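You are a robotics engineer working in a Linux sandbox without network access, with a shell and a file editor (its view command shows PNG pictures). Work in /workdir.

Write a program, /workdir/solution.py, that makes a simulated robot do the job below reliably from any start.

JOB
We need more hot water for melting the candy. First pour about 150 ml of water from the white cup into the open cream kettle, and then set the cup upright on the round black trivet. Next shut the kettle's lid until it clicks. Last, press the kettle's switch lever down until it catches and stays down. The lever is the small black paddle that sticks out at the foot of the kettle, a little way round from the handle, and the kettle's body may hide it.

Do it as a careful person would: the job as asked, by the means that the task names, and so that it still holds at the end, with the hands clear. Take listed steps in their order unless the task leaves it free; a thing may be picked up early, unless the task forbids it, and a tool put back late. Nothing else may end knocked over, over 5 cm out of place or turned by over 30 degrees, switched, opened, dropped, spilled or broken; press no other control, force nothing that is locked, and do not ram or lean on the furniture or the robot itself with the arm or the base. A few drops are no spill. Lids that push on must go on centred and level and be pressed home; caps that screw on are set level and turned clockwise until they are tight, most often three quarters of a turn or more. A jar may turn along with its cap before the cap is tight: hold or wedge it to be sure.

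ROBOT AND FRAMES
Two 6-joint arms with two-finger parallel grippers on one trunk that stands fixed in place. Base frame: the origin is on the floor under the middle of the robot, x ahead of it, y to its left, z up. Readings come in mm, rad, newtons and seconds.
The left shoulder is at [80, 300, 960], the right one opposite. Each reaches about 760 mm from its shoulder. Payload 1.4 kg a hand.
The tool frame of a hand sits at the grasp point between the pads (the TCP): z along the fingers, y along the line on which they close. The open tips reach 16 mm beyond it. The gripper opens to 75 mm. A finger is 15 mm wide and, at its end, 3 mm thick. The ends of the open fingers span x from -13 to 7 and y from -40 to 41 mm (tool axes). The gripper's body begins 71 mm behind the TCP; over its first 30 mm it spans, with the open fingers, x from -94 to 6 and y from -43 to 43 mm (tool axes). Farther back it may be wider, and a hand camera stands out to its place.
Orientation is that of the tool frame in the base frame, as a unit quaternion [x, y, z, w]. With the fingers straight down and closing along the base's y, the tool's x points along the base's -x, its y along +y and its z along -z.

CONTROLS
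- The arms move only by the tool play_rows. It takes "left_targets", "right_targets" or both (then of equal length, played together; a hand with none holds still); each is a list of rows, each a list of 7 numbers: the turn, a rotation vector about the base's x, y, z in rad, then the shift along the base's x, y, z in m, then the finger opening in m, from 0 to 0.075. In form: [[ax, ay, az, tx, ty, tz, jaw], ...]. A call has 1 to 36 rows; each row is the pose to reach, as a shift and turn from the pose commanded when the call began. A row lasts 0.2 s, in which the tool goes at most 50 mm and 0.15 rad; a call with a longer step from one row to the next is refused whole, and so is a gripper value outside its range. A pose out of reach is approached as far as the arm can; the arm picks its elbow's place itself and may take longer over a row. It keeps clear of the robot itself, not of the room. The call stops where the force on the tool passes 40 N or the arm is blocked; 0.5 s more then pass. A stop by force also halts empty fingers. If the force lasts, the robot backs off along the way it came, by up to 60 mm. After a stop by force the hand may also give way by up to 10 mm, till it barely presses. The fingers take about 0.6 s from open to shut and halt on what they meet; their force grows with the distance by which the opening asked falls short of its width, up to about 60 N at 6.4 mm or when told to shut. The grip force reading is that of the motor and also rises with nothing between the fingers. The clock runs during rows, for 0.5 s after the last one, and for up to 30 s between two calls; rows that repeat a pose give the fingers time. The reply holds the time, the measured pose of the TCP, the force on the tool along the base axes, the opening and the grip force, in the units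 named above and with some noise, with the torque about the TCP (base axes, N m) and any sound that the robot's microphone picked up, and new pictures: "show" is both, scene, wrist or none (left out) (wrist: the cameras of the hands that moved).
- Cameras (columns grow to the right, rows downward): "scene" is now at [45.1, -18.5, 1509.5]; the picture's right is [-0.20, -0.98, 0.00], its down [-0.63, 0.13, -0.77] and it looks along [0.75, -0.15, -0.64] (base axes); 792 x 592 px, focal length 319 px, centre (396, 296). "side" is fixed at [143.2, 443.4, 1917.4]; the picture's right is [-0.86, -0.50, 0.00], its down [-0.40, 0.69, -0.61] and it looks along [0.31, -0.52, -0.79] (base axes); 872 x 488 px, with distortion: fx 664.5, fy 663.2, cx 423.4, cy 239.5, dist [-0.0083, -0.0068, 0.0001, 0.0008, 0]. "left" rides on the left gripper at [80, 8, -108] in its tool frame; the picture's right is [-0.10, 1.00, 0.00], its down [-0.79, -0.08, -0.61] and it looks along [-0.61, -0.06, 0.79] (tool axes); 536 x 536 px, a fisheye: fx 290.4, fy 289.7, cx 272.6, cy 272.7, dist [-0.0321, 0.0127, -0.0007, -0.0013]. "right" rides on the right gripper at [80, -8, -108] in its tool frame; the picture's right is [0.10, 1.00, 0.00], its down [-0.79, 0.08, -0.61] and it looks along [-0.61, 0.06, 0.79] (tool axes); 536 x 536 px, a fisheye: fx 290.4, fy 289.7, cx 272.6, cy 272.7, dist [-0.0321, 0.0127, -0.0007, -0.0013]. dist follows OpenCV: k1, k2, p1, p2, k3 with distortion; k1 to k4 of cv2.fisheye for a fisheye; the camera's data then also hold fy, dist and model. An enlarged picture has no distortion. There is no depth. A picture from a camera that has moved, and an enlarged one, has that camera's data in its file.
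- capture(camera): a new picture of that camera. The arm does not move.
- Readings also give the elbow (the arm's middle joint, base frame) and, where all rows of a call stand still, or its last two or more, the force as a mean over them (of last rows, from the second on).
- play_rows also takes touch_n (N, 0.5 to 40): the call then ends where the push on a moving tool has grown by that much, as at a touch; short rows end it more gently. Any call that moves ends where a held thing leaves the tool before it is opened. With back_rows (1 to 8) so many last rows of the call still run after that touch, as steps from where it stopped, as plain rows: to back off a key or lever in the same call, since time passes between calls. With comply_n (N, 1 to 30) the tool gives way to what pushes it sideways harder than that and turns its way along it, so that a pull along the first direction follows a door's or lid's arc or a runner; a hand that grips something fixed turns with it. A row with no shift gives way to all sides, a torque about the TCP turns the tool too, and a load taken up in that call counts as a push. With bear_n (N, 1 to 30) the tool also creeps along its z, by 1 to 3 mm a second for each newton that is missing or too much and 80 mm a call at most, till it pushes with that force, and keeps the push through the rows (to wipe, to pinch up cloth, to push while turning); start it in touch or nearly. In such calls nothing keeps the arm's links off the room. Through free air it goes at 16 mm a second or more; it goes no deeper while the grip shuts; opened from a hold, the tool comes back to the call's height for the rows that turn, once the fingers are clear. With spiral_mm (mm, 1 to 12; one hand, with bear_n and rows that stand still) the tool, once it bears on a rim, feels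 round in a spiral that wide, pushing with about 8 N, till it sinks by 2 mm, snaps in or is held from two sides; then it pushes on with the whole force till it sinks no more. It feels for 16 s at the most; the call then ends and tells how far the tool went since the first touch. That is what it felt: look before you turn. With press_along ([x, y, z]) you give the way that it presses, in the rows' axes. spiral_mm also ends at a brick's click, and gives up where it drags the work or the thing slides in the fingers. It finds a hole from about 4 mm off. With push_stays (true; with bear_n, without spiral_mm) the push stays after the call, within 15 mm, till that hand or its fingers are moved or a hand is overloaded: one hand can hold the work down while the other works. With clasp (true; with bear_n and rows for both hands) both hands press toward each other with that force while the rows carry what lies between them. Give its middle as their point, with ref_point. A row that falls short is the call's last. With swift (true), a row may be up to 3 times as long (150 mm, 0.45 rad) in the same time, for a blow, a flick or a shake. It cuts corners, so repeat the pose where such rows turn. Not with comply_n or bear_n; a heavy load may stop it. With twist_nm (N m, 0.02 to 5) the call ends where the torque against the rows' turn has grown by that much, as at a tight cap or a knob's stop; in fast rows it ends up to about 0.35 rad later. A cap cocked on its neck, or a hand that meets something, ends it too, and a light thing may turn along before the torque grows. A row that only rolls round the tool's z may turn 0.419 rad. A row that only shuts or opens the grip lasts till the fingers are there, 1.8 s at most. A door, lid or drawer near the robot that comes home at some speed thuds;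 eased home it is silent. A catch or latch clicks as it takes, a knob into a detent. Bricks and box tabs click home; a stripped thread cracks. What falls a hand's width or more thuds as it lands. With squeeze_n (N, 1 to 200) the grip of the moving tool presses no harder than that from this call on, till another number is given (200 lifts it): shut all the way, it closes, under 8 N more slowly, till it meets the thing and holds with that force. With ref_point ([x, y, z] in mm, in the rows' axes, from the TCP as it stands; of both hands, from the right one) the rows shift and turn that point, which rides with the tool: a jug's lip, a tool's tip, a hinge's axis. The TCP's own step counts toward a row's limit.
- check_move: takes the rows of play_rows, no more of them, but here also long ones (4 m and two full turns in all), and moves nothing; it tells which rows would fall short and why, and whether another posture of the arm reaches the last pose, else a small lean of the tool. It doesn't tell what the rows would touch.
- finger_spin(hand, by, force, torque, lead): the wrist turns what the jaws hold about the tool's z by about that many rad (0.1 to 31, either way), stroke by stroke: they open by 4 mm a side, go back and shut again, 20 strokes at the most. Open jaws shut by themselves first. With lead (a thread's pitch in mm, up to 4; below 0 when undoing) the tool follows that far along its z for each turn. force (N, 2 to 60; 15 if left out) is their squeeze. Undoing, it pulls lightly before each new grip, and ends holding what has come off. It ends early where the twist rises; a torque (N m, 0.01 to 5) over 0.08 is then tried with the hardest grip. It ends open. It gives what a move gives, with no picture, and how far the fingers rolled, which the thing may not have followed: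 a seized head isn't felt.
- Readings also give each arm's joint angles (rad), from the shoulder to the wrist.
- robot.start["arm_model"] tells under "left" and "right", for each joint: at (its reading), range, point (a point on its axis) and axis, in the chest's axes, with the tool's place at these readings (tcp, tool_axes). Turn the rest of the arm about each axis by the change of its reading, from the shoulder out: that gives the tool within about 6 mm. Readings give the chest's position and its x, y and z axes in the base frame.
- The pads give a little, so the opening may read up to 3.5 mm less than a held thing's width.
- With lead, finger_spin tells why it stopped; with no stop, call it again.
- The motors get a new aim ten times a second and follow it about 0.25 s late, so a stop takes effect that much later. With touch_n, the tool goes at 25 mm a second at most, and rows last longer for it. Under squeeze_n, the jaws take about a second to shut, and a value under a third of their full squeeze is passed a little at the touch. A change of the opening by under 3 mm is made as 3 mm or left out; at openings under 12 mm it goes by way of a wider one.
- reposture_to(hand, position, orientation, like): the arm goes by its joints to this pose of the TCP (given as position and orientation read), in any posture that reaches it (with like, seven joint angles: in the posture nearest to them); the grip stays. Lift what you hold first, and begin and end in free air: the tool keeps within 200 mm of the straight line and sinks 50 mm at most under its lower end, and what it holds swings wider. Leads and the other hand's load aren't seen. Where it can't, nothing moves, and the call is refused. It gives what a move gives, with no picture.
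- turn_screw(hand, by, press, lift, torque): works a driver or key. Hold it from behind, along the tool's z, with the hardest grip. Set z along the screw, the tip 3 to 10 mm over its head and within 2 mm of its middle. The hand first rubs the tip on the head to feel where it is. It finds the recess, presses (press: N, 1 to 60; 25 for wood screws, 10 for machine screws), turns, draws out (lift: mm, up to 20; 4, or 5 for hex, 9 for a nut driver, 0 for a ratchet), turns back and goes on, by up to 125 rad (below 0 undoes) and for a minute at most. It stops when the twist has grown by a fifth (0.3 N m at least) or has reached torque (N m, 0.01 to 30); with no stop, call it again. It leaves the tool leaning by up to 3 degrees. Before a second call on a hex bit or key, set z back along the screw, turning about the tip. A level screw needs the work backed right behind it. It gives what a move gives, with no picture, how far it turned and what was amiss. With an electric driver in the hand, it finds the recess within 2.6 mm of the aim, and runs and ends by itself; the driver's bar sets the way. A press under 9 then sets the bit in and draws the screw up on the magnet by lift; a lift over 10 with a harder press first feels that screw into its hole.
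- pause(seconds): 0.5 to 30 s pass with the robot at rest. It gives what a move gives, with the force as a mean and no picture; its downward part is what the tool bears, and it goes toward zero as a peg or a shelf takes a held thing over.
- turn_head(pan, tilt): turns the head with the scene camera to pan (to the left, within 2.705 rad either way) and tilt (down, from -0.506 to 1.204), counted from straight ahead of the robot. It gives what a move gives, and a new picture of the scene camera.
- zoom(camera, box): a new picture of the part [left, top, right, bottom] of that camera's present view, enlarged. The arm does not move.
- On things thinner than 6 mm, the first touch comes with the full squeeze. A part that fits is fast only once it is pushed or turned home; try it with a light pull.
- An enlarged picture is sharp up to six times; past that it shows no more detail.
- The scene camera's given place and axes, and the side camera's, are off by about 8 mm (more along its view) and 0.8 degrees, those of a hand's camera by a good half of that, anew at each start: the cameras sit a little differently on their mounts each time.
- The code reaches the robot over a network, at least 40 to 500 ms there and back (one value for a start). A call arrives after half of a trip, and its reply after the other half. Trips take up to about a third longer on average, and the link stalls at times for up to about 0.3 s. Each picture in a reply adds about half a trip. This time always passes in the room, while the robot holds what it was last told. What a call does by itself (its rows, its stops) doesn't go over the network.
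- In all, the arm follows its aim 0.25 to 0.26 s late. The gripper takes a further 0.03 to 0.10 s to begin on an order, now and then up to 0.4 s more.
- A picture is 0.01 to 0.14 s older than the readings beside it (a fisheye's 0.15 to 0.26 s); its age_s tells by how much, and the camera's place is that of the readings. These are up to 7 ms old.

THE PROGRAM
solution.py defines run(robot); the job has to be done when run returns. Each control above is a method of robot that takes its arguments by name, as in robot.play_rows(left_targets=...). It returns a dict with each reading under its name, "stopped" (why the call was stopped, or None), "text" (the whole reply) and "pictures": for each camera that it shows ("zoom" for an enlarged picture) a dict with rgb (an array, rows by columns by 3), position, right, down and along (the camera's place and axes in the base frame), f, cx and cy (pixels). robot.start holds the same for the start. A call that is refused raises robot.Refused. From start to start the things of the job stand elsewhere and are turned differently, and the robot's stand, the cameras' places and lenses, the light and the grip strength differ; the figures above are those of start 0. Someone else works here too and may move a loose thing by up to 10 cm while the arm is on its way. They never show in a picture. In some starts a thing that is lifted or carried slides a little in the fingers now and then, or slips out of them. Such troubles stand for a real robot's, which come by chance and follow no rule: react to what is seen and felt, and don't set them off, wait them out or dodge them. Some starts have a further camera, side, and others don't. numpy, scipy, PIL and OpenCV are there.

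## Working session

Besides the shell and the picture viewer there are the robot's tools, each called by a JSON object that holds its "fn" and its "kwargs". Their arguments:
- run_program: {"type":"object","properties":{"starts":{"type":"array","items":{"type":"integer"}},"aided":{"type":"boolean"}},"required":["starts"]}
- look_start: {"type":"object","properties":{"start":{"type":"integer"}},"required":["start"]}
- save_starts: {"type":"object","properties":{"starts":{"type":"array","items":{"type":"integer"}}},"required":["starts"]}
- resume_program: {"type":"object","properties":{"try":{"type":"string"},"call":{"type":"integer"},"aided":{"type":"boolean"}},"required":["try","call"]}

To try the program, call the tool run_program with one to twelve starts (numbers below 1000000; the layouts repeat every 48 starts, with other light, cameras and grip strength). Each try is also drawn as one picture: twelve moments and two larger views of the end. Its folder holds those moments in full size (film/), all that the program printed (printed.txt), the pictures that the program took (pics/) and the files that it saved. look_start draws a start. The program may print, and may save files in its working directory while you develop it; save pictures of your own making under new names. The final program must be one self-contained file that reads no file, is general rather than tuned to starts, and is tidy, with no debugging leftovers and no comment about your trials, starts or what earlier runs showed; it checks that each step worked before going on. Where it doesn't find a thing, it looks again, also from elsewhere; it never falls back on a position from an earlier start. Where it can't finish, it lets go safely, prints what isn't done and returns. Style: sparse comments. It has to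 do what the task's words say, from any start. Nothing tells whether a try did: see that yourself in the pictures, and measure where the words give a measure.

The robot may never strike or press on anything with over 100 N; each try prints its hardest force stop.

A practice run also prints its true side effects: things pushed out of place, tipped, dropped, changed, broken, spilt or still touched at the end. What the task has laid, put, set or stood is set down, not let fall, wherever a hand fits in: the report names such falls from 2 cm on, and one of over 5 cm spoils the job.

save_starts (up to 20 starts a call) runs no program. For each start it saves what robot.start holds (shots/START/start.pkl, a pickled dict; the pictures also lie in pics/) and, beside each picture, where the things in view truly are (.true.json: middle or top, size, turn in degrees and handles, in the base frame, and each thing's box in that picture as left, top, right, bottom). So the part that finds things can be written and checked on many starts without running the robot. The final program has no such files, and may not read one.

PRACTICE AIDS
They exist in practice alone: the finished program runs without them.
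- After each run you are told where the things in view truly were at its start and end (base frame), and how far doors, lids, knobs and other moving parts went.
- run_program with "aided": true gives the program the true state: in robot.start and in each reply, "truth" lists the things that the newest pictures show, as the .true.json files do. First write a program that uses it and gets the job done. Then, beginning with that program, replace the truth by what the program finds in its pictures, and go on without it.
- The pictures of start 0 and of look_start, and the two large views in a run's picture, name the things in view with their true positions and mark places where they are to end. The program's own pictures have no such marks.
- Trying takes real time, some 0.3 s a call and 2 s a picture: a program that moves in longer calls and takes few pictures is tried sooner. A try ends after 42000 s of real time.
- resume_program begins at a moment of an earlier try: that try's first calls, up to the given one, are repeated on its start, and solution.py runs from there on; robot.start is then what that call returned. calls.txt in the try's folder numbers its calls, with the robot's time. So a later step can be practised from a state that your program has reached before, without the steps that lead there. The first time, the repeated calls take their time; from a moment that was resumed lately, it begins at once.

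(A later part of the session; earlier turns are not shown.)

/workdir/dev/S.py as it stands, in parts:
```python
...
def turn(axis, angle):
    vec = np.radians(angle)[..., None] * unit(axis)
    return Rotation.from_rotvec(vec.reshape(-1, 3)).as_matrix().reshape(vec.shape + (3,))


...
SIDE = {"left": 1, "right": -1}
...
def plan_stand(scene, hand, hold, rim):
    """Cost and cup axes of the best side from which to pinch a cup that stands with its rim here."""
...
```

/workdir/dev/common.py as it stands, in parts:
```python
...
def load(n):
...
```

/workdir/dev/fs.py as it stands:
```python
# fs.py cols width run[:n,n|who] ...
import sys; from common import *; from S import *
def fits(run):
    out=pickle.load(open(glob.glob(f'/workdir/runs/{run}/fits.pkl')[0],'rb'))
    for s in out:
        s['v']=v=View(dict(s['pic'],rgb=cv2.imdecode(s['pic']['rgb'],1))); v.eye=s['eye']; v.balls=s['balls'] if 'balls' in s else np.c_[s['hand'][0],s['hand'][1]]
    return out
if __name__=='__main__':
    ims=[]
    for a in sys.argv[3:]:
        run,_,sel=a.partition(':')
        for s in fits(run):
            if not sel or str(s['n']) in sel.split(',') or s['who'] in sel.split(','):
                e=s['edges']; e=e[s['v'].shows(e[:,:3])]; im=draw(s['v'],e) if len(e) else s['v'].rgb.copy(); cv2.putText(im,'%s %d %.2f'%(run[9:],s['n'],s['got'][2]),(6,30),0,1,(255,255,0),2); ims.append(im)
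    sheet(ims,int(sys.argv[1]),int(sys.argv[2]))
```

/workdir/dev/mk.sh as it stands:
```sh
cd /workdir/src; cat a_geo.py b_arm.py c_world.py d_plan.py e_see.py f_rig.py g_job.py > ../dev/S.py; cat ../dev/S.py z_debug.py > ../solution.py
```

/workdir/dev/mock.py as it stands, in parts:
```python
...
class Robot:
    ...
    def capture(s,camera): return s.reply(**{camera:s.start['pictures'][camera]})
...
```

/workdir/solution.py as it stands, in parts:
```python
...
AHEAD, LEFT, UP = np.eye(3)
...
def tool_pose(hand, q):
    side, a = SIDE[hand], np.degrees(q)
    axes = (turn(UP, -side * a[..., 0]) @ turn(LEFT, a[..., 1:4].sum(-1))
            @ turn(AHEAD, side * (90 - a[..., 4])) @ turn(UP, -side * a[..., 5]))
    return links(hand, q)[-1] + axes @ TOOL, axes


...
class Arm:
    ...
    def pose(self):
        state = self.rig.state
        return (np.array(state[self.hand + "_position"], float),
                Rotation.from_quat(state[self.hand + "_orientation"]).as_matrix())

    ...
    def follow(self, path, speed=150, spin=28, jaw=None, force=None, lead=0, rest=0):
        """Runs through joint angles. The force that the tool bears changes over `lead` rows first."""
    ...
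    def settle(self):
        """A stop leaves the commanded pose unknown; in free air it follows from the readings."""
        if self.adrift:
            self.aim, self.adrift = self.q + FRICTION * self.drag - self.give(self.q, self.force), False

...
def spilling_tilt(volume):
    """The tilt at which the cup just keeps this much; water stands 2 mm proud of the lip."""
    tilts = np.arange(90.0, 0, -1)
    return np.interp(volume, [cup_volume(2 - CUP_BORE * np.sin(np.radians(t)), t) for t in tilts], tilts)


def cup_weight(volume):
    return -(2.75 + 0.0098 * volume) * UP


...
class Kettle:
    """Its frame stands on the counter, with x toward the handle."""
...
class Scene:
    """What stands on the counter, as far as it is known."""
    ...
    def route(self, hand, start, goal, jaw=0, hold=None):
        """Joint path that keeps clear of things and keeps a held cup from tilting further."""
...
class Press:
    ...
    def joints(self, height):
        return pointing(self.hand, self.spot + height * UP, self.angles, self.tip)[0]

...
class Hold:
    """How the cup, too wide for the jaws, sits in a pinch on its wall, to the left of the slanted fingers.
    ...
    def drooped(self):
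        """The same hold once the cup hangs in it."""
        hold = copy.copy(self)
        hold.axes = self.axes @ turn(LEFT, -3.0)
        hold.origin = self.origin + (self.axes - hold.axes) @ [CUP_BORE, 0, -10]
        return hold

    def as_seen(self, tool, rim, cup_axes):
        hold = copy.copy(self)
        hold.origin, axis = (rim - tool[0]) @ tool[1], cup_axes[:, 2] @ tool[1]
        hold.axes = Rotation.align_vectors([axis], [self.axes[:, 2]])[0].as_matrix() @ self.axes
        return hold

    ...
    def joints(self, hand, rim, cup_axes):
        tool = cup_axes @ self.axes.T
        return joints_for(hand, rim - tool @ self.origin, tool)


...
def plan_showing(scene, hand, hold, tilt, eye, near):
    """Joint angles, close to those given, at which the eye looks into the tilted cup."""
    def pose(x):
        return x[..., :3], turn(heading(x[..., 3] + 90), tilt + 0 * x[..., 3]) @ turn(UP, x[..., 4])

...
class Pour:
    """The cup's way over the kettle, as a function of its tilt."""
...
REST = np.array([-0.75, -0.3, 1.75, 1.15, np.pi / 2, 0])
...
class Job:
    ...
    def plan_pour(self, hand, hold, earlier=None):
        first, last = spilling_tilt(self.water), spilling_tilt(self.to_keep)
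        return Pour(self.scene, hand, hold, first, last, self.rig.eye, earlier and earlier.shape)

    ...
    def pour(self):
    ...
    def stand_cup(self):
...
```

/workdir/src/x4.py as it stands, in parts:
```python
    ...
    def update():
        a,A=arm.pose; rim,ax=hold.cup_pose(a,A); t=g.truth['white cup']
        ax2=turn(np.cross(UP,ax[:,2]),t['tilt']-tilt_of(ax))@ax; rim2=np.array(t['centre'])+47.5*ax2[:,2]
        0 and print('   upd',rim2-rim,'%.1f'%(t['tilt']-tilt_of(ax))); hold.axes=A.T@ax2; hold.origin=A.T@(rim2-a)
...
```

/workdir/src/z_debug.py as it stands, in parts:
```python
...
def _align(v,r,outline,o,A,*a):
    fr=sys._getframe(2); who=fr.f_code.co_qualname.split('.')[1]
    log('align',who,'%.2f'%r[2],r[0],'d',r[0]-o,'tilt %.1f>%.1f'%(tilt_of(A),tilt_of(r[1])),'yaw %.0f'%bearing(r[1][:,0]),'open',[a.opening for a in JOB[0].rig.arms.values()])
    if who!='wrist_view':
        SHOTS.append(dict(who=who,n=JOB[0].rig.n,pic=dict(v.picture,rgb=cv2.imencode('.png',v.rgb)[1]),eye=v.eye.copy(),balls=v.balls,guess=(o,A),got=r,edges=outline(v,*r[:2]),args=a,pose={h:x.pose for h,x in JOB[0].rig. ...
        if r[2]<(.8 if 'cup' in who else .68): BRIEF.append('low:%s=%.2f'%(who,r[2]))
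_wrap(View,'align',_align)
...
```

View /workdir/runs/032_start20/film.png

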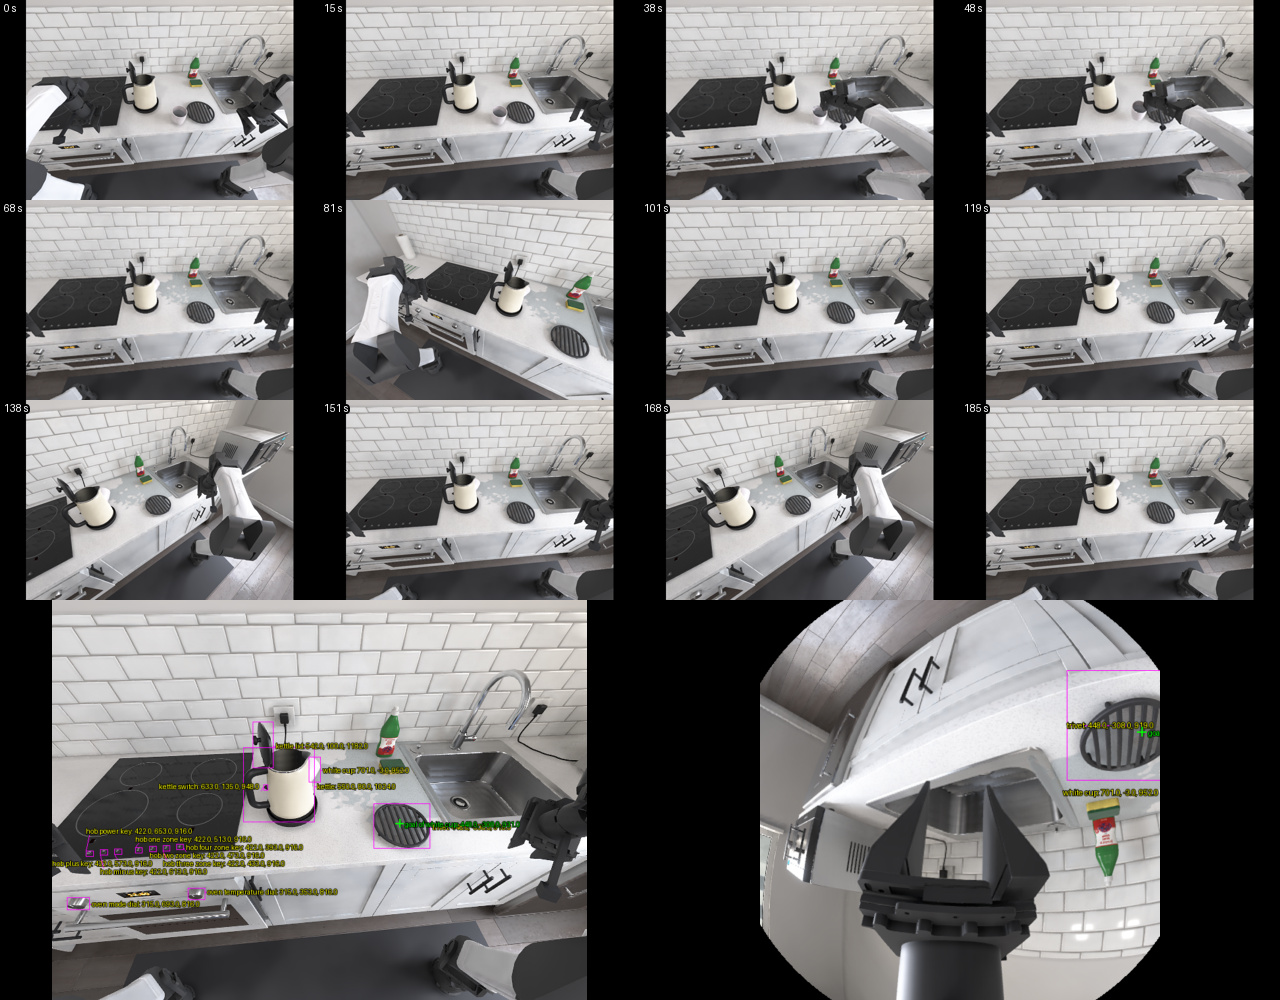

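```bash
cd /workdir/dev; cat > t9.py <<'E'
from fs import *
run='032_start20'; M=pickle.load(open(f'/workdir/runs/{run}/moves.pkl','rb')); F=fits(run)
k=[i for i,m in enumerate(M) if not m[-1]][0]-1
kf=[s for s in F if s['who']=='find_kettle'][-1]; kettle=Kettle(np.r_[kf['got'][0][:2],910],kf['got'][1]); tr=[s for s in F if s['who']=='find_trivet'][0]['got'][0]
h=[s for s in F if s['who']=='see_held_cup'][0]; hold=Hold(35.).as_seen(h['pose']['right'],*h['got'][:2]); sc=Scene(kettle,None,tr+18*UP); eye=kf['v'].eye
P=Pour(sc,'right',Hold(35.).drooped(),spilling_tilt(194),spilling_tilt(44),eye)
goal=plan_showing(sc,'right',hold,32,eye,P.joints(P.knots[:1])[0]); path=sc.route('right',M[k][3],goal,8,hold); print(tool_pose('right',goal)[0])
open('/workdir/src/x7.py','w').write('''
def _setup(robot):
    robot.start.update(robot.capture(camera='scene'))
    job=Job(robot); arm=job.rig.arms['right']; arm.aim=np.array(%s); arm.jaw=0; arm.force=cup_weight(194); h=Hold(35.); arm.force_at=h.origin-55*h.axes[:,2]; arm.drag=np.array(%s)
    return job,arm,np.array(%s)
'''%(M[k][2].tolist(),M[k][4].tolist(),path.round(4).tolist()))
E
python3 t9.py; cd ..; sh dev/mk.sh; cat src/x7.py >> solution.py; cat >> solution.py <<'E'
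def _run(robot):
    job,arm,path=_setup(robot)
    for k in range(0,20,2):
        ok=arm.follow(path[k:k+2],speed=100,spin=16); robot.capture(camera='right'); s=job.rig.state
        print(s['clock'],arm.pose[0],arm.opening,s['right_grasp_force'],s['stopped'] or '')
        if not ok: break
E
```

```text
[ 540.1  -50.8 1259.9]
```

{"fn": "resume_program", "kwargs": {"try": "032_start20", "call": 18}}

```text
start 20: the program ran to its end; ended at 54 s after 7 calls; force stops 0; side effects: white cup tipped; spilled 190 ml or g; something was spilt; picture: runs/033_start20/film.png
truly, at the start (base frame, mm): white cup middle [403.0, -148.0, 958.0], turned -98.0 degrees; kettle middle [550.0, 80.0, 1024.0], turned 110.0 degrees; trivet middle [448.0, -308.0, 919.0], turned -1.0 degrees; kettle lid middle [542.0, 100.0, 1182.0], turned to 82.0 degrees (shut 0.0, open 82.0); kettle switch middle [633.0, 135.0, 948.0], turned to 0.0 degrees (shut 0.0, open 14.0); hob four zone key middle [422.0, 393.0, 916.0], slid to -0.0 (shut 0.0, open 2.0); hob three zone key middle [422.0, 433.0, 916.0], slid to -0.0 (shut 0.0, open 2.0); oven temperature dial middle [315.0, 353.0, 816.0], turned to 0.0 degrees (shut 0.0, open 260.0); hob two zone key middle [422.0, 473.0, 916.0], slid to -0.0 (shut 0.0, open 2.0); hob one zone key middle [422.0, 513.0, 916.0], slid to -0.0 (shut 0.0, open 2.0); hob plus key middle [422.0, 573.0, 916.0], slid to -0.0 (shut 0.0, open 2.0); hob minus key middle [422.0, 613.0, 916.0], slid to -0.0 (shut 0.0, open 2.0); kettle base middle [561.0, 50.0, 921.0], turned -71.0 degrees; hob power key middle [422.0, 653.0, 916.0], slid to -0.0 (shut 0.0, open 2.0); oven mode dial middle [315.0, 693.0, 816.0], turned to 0.0 degrees (shut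 0.0, open 270.0)
truly, at the end (base frame, mm): white cup middle [558.0, -94.0, 952.0], turned 111.0 degrees; kettle middle [550.0, 80.0, 1024.0], turned 110.0 degrees; trivet middle [443.0, -316.0, 919.0], turned 5.0 degrees; kettle lid middle [542.0, 100.0, 1182.0], turned to 81.9 degrees (shut 0.0, open 82.0); kettle switch middle [633.0, 135.0, 948.0], turned to 0.0 degrees (shut 0.0, open 14.0); hob two zone key middle [422.0, 473.0, 916.0], slid to -0.0 (shut 0.0, open 2.0); hob one zone key middle [422.0, 513.0, 916.0], slid to -0.0 (shut 0.0, open 2.0); hob three zone key middle [422.0, 433.0, 916.0], slid to -0.0 (shut 0.0, open 2.0); hob plus key middle [422.0, 573.0, 916.0], slid to -0.0 (shut 0.0, open 2.0); hob four zone key middle [422.0, 393.0, 916.0], slid to -0.0 (shut 0.0, open 2.0); hob minus key middle [422.0, 613.0, 916.0], slid to -0.0 (shut 0.0, open 2.0); hob power key middle [422.0, 653.0, 916.0], slid to -0.0 (shut 0.0, open 2.0); oven temperature dial middle [315.0, 353.0, 816.0], turned to 0.0 degrees (shut 0.0, open 260.0); oven mode dial middle [315.0, 693.0, 816.0], turned to 0.0 degrees (shut 0.0, open 270.0); kettle base middle [561.0, 50.0, 921.0], turned -71.0 degrees; sponge middle [740.0, -370.0, 926.0]
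truly, parts that move: kettle lid turns from 0 (shut) to 82 (open) degrees: 82 at the start, 81.9 to 82 on the way, 81.9 at the end; kettle switch turns from 0 (shut) to 14 (open) degrees: 0 at the start, 0 to 0 on the way, 0 at the end; hob four zone key slides from 0 (shut) to 2 (open) mm: -0 at the start, -0 to -0 on the way, -0 at the end; hob three zone key slides from 0 (shut) to 2 (open) mm: -0 at the start, -0 to -0 on the way, -0 at the end; oven temperature dial turns from 0 (shut) to 260 (open) degrees: 0 at the start, 0 to 0 on the way, 0 at the end; hob two zone key slides from 0 (shut) to 2 (open) mm: -0 at the start, -0 to -0 on the way, -0 at the end; hob one zone key slides from 0 (shut) to 2 (open) mm: -0 at the start, -0 to -0 on the way, -0 at the end; hob plus key slides from 0 (shut) to 2 (open) mm: -0 at the start, -0 to -0 on the way, -0 at the end
50.2 [ 446. -202. 1072.] 7.8 50.2 
51.8 [ 467. -217. 1109.] 7.8 50.6 
53.8 [ 488. -222. 1174.] 0.0 34.1 stopped in row 4 (right hand): the held thing left the tool; the commanded pose is now the measured one
STOP@3 err32@3 t53
```

```bash
cd /workdir/dev; cat mock.py | head -60; cat > t10.py <<'E'
from common import *; from S import *
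from multiprocessing import Pool
def job(n):
    s,T=load(n); K=T['kettle']['centre']; k=Kettle(np.array([K[0]+11,K[1]-30,910.]),turn(UP,110.)); eye=np.array(s['pictures']['scene']['position'])
    sc=Scene(k,np.r_[T['white cup']['centre'][:2],1005.],np.r_[T['trivet']['centre'][:2],928.]); out='%2d %s '%(n,k.foot[:2])
    for h in SIDE:
        out+=' | '+h[0]
        for sl in (35.,45.,55.,65.):
            H=Hold(sl); out+=' %d:%d/%d/%d'%(sl,min(999,plan_stand(sc,h,H,sc.cup)[0]),min(999,Pour(sc,h,H.drooped(),spilling_tilt(200),spilling_tilt(50),eye).cost),min(999,plan_stand(sc,h,H,sc.trivet+95*UP)[0]))
    return out
if __name__=='__main__':
    with Pool(2) as p: print('\n'.join(p.map(job,(20,7,16,1,18,11,13,22,12,29,10,27))))
E
OMP_NUM_THREADS=1 python3 t10.py
```

```text
"""Dry run of the control flow with a perfect arm and stubbed vision: mock.py starts..."""
import sys,os,io,contextlib; from common import *; import S; from S import *
os.makedirs('/tmp/mock',exist_ok=True); os.chdir('/tmp/mock')
class Robot:
    class Refused(Exception): pass
    def __init__(s,n,dk=(0,0)):
        s.start,T=load(n); s.st=dict(s.start); d=np.r_[dk,0]
        s.K=Kettle(np.array(T['kettle']['centre'][:2]+[910.])+[11,-30,0]+d,turn(UP,110.))
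        s.cup=(np.array(T['white cup']['centre'][:2]+[1005.])+d,np.eye(3)); s.triv=np.array(T['trivet']['centre'][:2]+[910.])+d
        s.water=200.; s.held=None; s.gap=99; s.cupgap=99; s.off=0; s.t=0; s.clicked=set()
    def reply(s,text='',**p): return dict(s.st,stopped=None,text=text,pictures=p,clock=s.t)
    def capture(s,camera): return s.reply(**{camera:s.start['pictures'][camera]})
    def zoom(s,camera,box): return s.reply(zoom=s.start['pictures'][camera])
    def turn_head(s,**k): return s.capture('scene')
    def play_rows(s,**k):
        (key,rows),=k.items(); h=key.split('_')[0]; p0=np.array(s.st[h+'_position'],float); A0=Rotation.from_quat(s.st[h+'_orientation']); text=''
        assert 0<len(rows)<=36; job=S.JOB[-1]; arm=job.rig.arms[h]; p0,A0=tool_pose(h,arm.aim); A0=Rotation.from_matrix(A0)
        names=[sys._getframe(i).f_code.co_name for i in range(1,10)]
        for r in rows:
            p=p0+1000*np.array(r[3:6]); A=(Rotation.from_rotvec(r[:3])*A0).as_matrix(); s.t+=.2
            q=joints_for(h,p,A)[0]; q=q+arm.give(q,arm.force)-FRICTION*arm.drag; p,A=tool_pose(h,q); jaw=r[6]*1000
            if jaw==0 and not s.held and 'pick_cup' in names: s.held=(h,(s.cup[0]-p)@A,A.T@s.cup[1])
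            if s.held and s.held[0]==h:
                if jaw>10: s.held=None; s.cup=(np.r_[s.cup[0][:2],1023. if norm((s.cup[0]-s.triv)[:2])<90 else 1005.],np.eye(3))
                else:
                    jaw=8.; s.cup=(p+A@s.held[1],A@s.held[2]); t=tilt_of(s.cup[1]); w=cup_volume(2-CUP_BORE*np.sin(np.radians(t)),t)
                    s.cupgap=min(s.cupgap,s.K.gap(placed(*s.cup,CUP_SHELL)).min())
                    if w<s.water: s.water=w; R=placed(*s.cup,revolve([(0,42)],5)); s.off=max(s.off,norm((R[R[:,2].argmin()]-s.K.mouth)[:2]))
            elif jaw==0 and 'grip' in names: jaw=21.
            if 'travel' in names and jaw>0: s.gap=min(s.gap,Scene(s.K).arm_gaps(h,q,jaw).min())
            if jaw==0 and 'travel' not in names: s.K.lid=3.
        if 'press' in names and arm.force[2]>12: text='heard: click'
        s.st.update({h+'_position':p,h+'_orientation':Rotation.from_matrix(A).as_quat(),h+'_opening':jaw}); return s.reply(text)
def align(v,outline,o,A,*a):
    n=outline.__qualname__
    if 'kettle' in n: return R.K.foot+0,R.K.axes,.9
    if 'cup' in n: return R.cup[0],Rotation.align_vectors([R.cup[1][:,2]],[A[:,2]])[0].as_matrix()@A,.9
    return (R.triv if 'arc' in n else o),A,.9
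def kettle_outline(lid,step=3):
    def kettle(v,f,A): return np.full((5,8),-abs(lid-R.K.lid))
    return kettle
S.View.align=align; S.kettle_outline=kettle_outline; S.View.fit=lambda v,e,b:e[:,0]; S.View.shows=lambda v,p:np.ones(len(p),bool)
S.likeness=lambda v,k:k.axes[0]@R.K.axes[0]; S.lid_angle=lambda *a:R.K.lid; S.likely_places=lambda *a:[np.array([500.,0,910])]; S.water_in=lambda *a:R.water; S.glows=lambda *a:True
exec(open('/workdir/src/z_debug.py').read(),S.__dict__)
for a in sys.argv[1:]:
    n,*dk=map(int,a.split(',')); R=Robot(n,dk or (0,0)); del S.JOB[:],S.BRIEF[:],S.LOG[:],S.SHOTS[:]
    with contextlib.redirect_stdout(io.StringIO()) as f: S.run(R)
    out=f.getvalue().split('\n')
    print(a,R.K.foot[:2].astype(int),*[o for o in out[:-2] if 'Poured' not in o],*[b.split()[0].split(':')[0] for b in S.BRIEF if b[0] in 'lre' and b!='lit'],'gap%d cup%d off%d left%d t%d'%(R.gap,R.cupgap,R.off,R.water,R.t),flush=True)
20 [561.  50.]  | l 35:0/33/999 45:2/47/999 55:563/62/999 65:999/139/999 | r 35:0/26/0 45:0/37/0 55:0/71/0 65:0/409/0
 7 [561.  50.]  | l 35:0/32/999 45:0/45/999 55:333/61/999 65:999/146/999 | r 35:0/24/0 45:0/33/0 55:0/72/12 65:0/417/999
16 [561. 100.]  | l 35:0/26/999 45:14/31/999 55:999/48/999 65:999/100/999 | r 35:0/32/0 45:0/57/0 55:0/161/0 65:0/885/103
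 1 [561. 150.]  | l 35:0/26/829 45:99/34/999 55:999/39/999 65:999/77/999 | r 35:0/54/0 45:0/109/0 55:132/701/0 65:999/999/0
18 [561. 150.]  | l 35:0/27/999 45:0/33/999 55:5/40/999 65:730/69/999 | r 35:0/57/0 45:0/108/0 55:0/714/0 65:0/999/311
11 [611.   0.]  | l 35:0/61/999 45:0/86/999 55:4/362/999 65:677/953/999 | r 35:0/24/0 45:0/43/4 55:0/105/651 65:0/677/999
13 [611. 100.]  | l 35:0/49/999 45:0/54/999 55:441/76/999 65:999/300/999 | r 35:0/63/0 45:0/177/0 55:0/860/0 65:0/999/0
22 [611. 100.]  | l 35:0/52/999 45:0/51/999 55:335/82/999 65:999/284/999 | r 35:0/65/0 45:0/184/0 55:0/857/348 65:0/999/999
12 [611. 150.]  | l 35:0/36/999 45:1/55/999 55:488/62/999 65:999/238/999 | r 35:0/177/0 45:0/704/0 55:0/999/0 65:0/999/0
29 [611. 150.]  | l 35:0/35/999 45:0/45/999 55:3/60/999 65:665/167/999 | r 35:0/156/0 45:0/685/29 55:0/999/999 65:0/999/999
10 [611. 200.]  | l 35:0/26/15 45:0/34/999 55:0/55/999 65:0/118/999 | r 35:0/785/0 45:0/999/0 55:1/999/0 65:471/999/0
27 [661.  50.]  | l 35:0/70/999 45:0/158/999 55:2/554/999 65:613/999/999 | r 35:0/168/0 45:0/425/4 55:0/999/659 65:9/999/999
```

```bash
cd /workdir; sh dev/mk.sh; head -8 runs/032_start20/calls.txt; cat > src/x8.py <<'E'

def _run(robot):
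    robot.start.update(robot.capture(camera='scene'))
    job=Job(robot)
    for a in job.rig.arms.values(): a.adrift=True; a.follow([REST+0.05],rest=2); a.settle()
    def choose(pouring):
        h=Hold(SL,SUNK); return job.rig.arms[HAND],h,job.plan_pour(HAND,h.drooped())
    job.choose_hold=choose
    try: job.pour(); job.stand_cup()
    except Trouble as t: print(t)
    print(*[l.split()[-1] for l in LOG if 'follow' in l and float(l.split()[-1])<14])
E
(cat src/x8.py; echo "SL,SUNK,HAND=52.,50.,'right'") >> solution.py
```

```text
1 3.2 s play_rows
2 6.5 s play_rows
3 6.6 s capture
4 8.1 s zoom
5 15.4 s capture
6 17.5 s zoom
7 19.1 s capture
8 20.5 s zoom
```

{"fn": "resume_program", "kwargs": {"try": "032_start20", "call": 2}}

```text
start 20: the program ran to its end; ended at 56 s after 20 calls; force stops 0; side effects: white cup tipped; spilled 176 ml or g; white cup was dropped, not set down; something was spilt; picture: runs/034_start20/film.png
truly, at the start (base frame, mm): white cup middle [403.0, -148.0, 958.0], turned -98.0 degrees; kettle middle [550.0, 80.0, 1024.0], turned 110.0 degrees; trivet middle [448.0, -308.0, 919.0], turned -1.0 degrees; kettle lid middle [542.0, 100.0, 1182.0], turned to 82.0 degrees (shut 0.0, open 82.0); kettle switch middle [633.0, 135.0, 948.0], turned to 0.0 degrees (shut 0.0, open 14.0); hob four zone key middle [422.0, 393.0, 916.0], slid to -0.0 (shut 0.0, open 2.0); hob three zone key middle [422.0, 433.0, 916.0], slid to -0.0 (shut 0.0, open 2.0); oven temperature dial middle [315.0, 353.0, 816.0], turned to 0.0 degrees (shut 0.0, open 260.0); hob two zone key middle [422.0, 473.0, 916.0], slid to -0.0 (shut 0.0, open 2.0); hob one zone key middle [422.0, 513.0, 916.0], slid to -0.0 (shut 0.0, open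 2.0); hob plus key middle [422.0, 573.0, 916.0], slid to -0.0 (shut 0.0, open 2.0); hob minus key middle [422.0, 613.0, 916.0], slid to -0.0 (shut 0.0, open 2.0); kettle base middle [561.0, 50.0, 921.0], turned -71.0 degrees; hob power key middle [422.0, 653.0, 916.0], slid to -0.0 (shut 0.0, open 2.0); oven mode dial middle [315.0, 693.0, 816.0], turned to 0.0 degrees (shut 0.0, open 270.0)
truly, at the end (base frame, mm): white cup middle [562.0, -159.0, 952.0], turned -146.0 degrees; kettle middle [550.0, 80.0, 1024.0], turned 110.0 degrees; trivet middle [448.0, -311.0, 919.0], turned -2.0 degrees; kettle lid middle [542.0, 100.0, 1182.0], turned to 82.0 degrees (shut 0.0, open 82.0); kettle switch middle [633.0, 135.0, 948.0], turned to 0.0 degrees (shut 0.0, open 14.0); hob two zone key middle [422.0, 473.0, 916.0], slid to -0.0 (shut 0.0, open 2.0); hob three zone key middle [422.0, 433.0, 916.0], slid to -0.0 (shut 0.0, open 2.0); hob one zone key middle [422.0, 513.0, 916.0], slid to -0.0 (shut 0.0, open 2.0); hob four zone key middle [422.0, 393.0, 916.0], slid to -0.0 (shut 0.0, open 2.0); hob plus key middle [422.0, 573.0, 916.0], slid to -0.0 (shut 0.0, open 2.0); hob minus key middle [422.0, 613.0, 916.0], slid to -0.0 (shut 0.0, open 2.0); oven temperature dial middle [315.0, 353.0, 816.0], turned to 0.0 degrees (shut 0.0, open 260.0); hob power key middle [422.0, 653.0, 916.0], slid to -0.0 (shut 0.0, open 2.0); oven mode dial middle [315.0, 693.0, 816.0], turned to 0.0 degrees (shut 0.0, open 270.0); kettle base middle [561.0, 50.0, 921.0], turned -71.0 degrees
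truly, parts that move: kettle lid turns from 0 (shut) to 82 (open) degrees: 82 at the start, 82 to 82 on the way, 82 at the end; kettle switch turns from 0 (shut) to 14 (open) degrees: 0 at the start, 0 to 0 on the way, 0 at the end; hob four zone key slides from 0 (shut) to 2 (open) mm: -0 at the start, -0 to -0 on the way, -0 at the end; hob three zone key slides from 0 (shut) to 2 (open) mm: -0 at the start, -0 to -0 on the way, -0 at the end; oven temperature dial turns from 0 (shut) to 260 (open) degrees: 0 at the start, 0 to 0 on the way, 0 at the end; hob two zone key slides from 0 (shut) to 2 (open) mm: -0 at the start, -0 to -0 on the way, -0 at the end; hob one zone key slides from 0 (shut) to 2 (open) mm: -0 at the start, -0 to -0 on the way, -0 at the end; hob plus key slides from 0 (shut) to 2 (open) mm: -0 at the start, -0 to -0 on the way, -0 at the end
the cup has slipped out
8.3 0.0
o8.3 STOP@19 err92@19 t55
```

```bash
cd /workdir; python3 - <<'E'
p='src/z_debug.py'; s=open(p).read()
s=s.replace("""if r[2]<(.8 if 'cup' in who else .68):""","""if r[2]<(.8 if 'cup' in who else .68) and sum('low' in b for b in BRIEF)<8:""")
open(p,'w').write(s)
E
sh dev/mk.sh; tail -3 solution.py | cut -c1-80
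```

```text
    try: _run(robot)
    finally:
        print(*BRIEF,'t%d'%JOB[0].rig.state['clock']); open('log.txt','w').write
```

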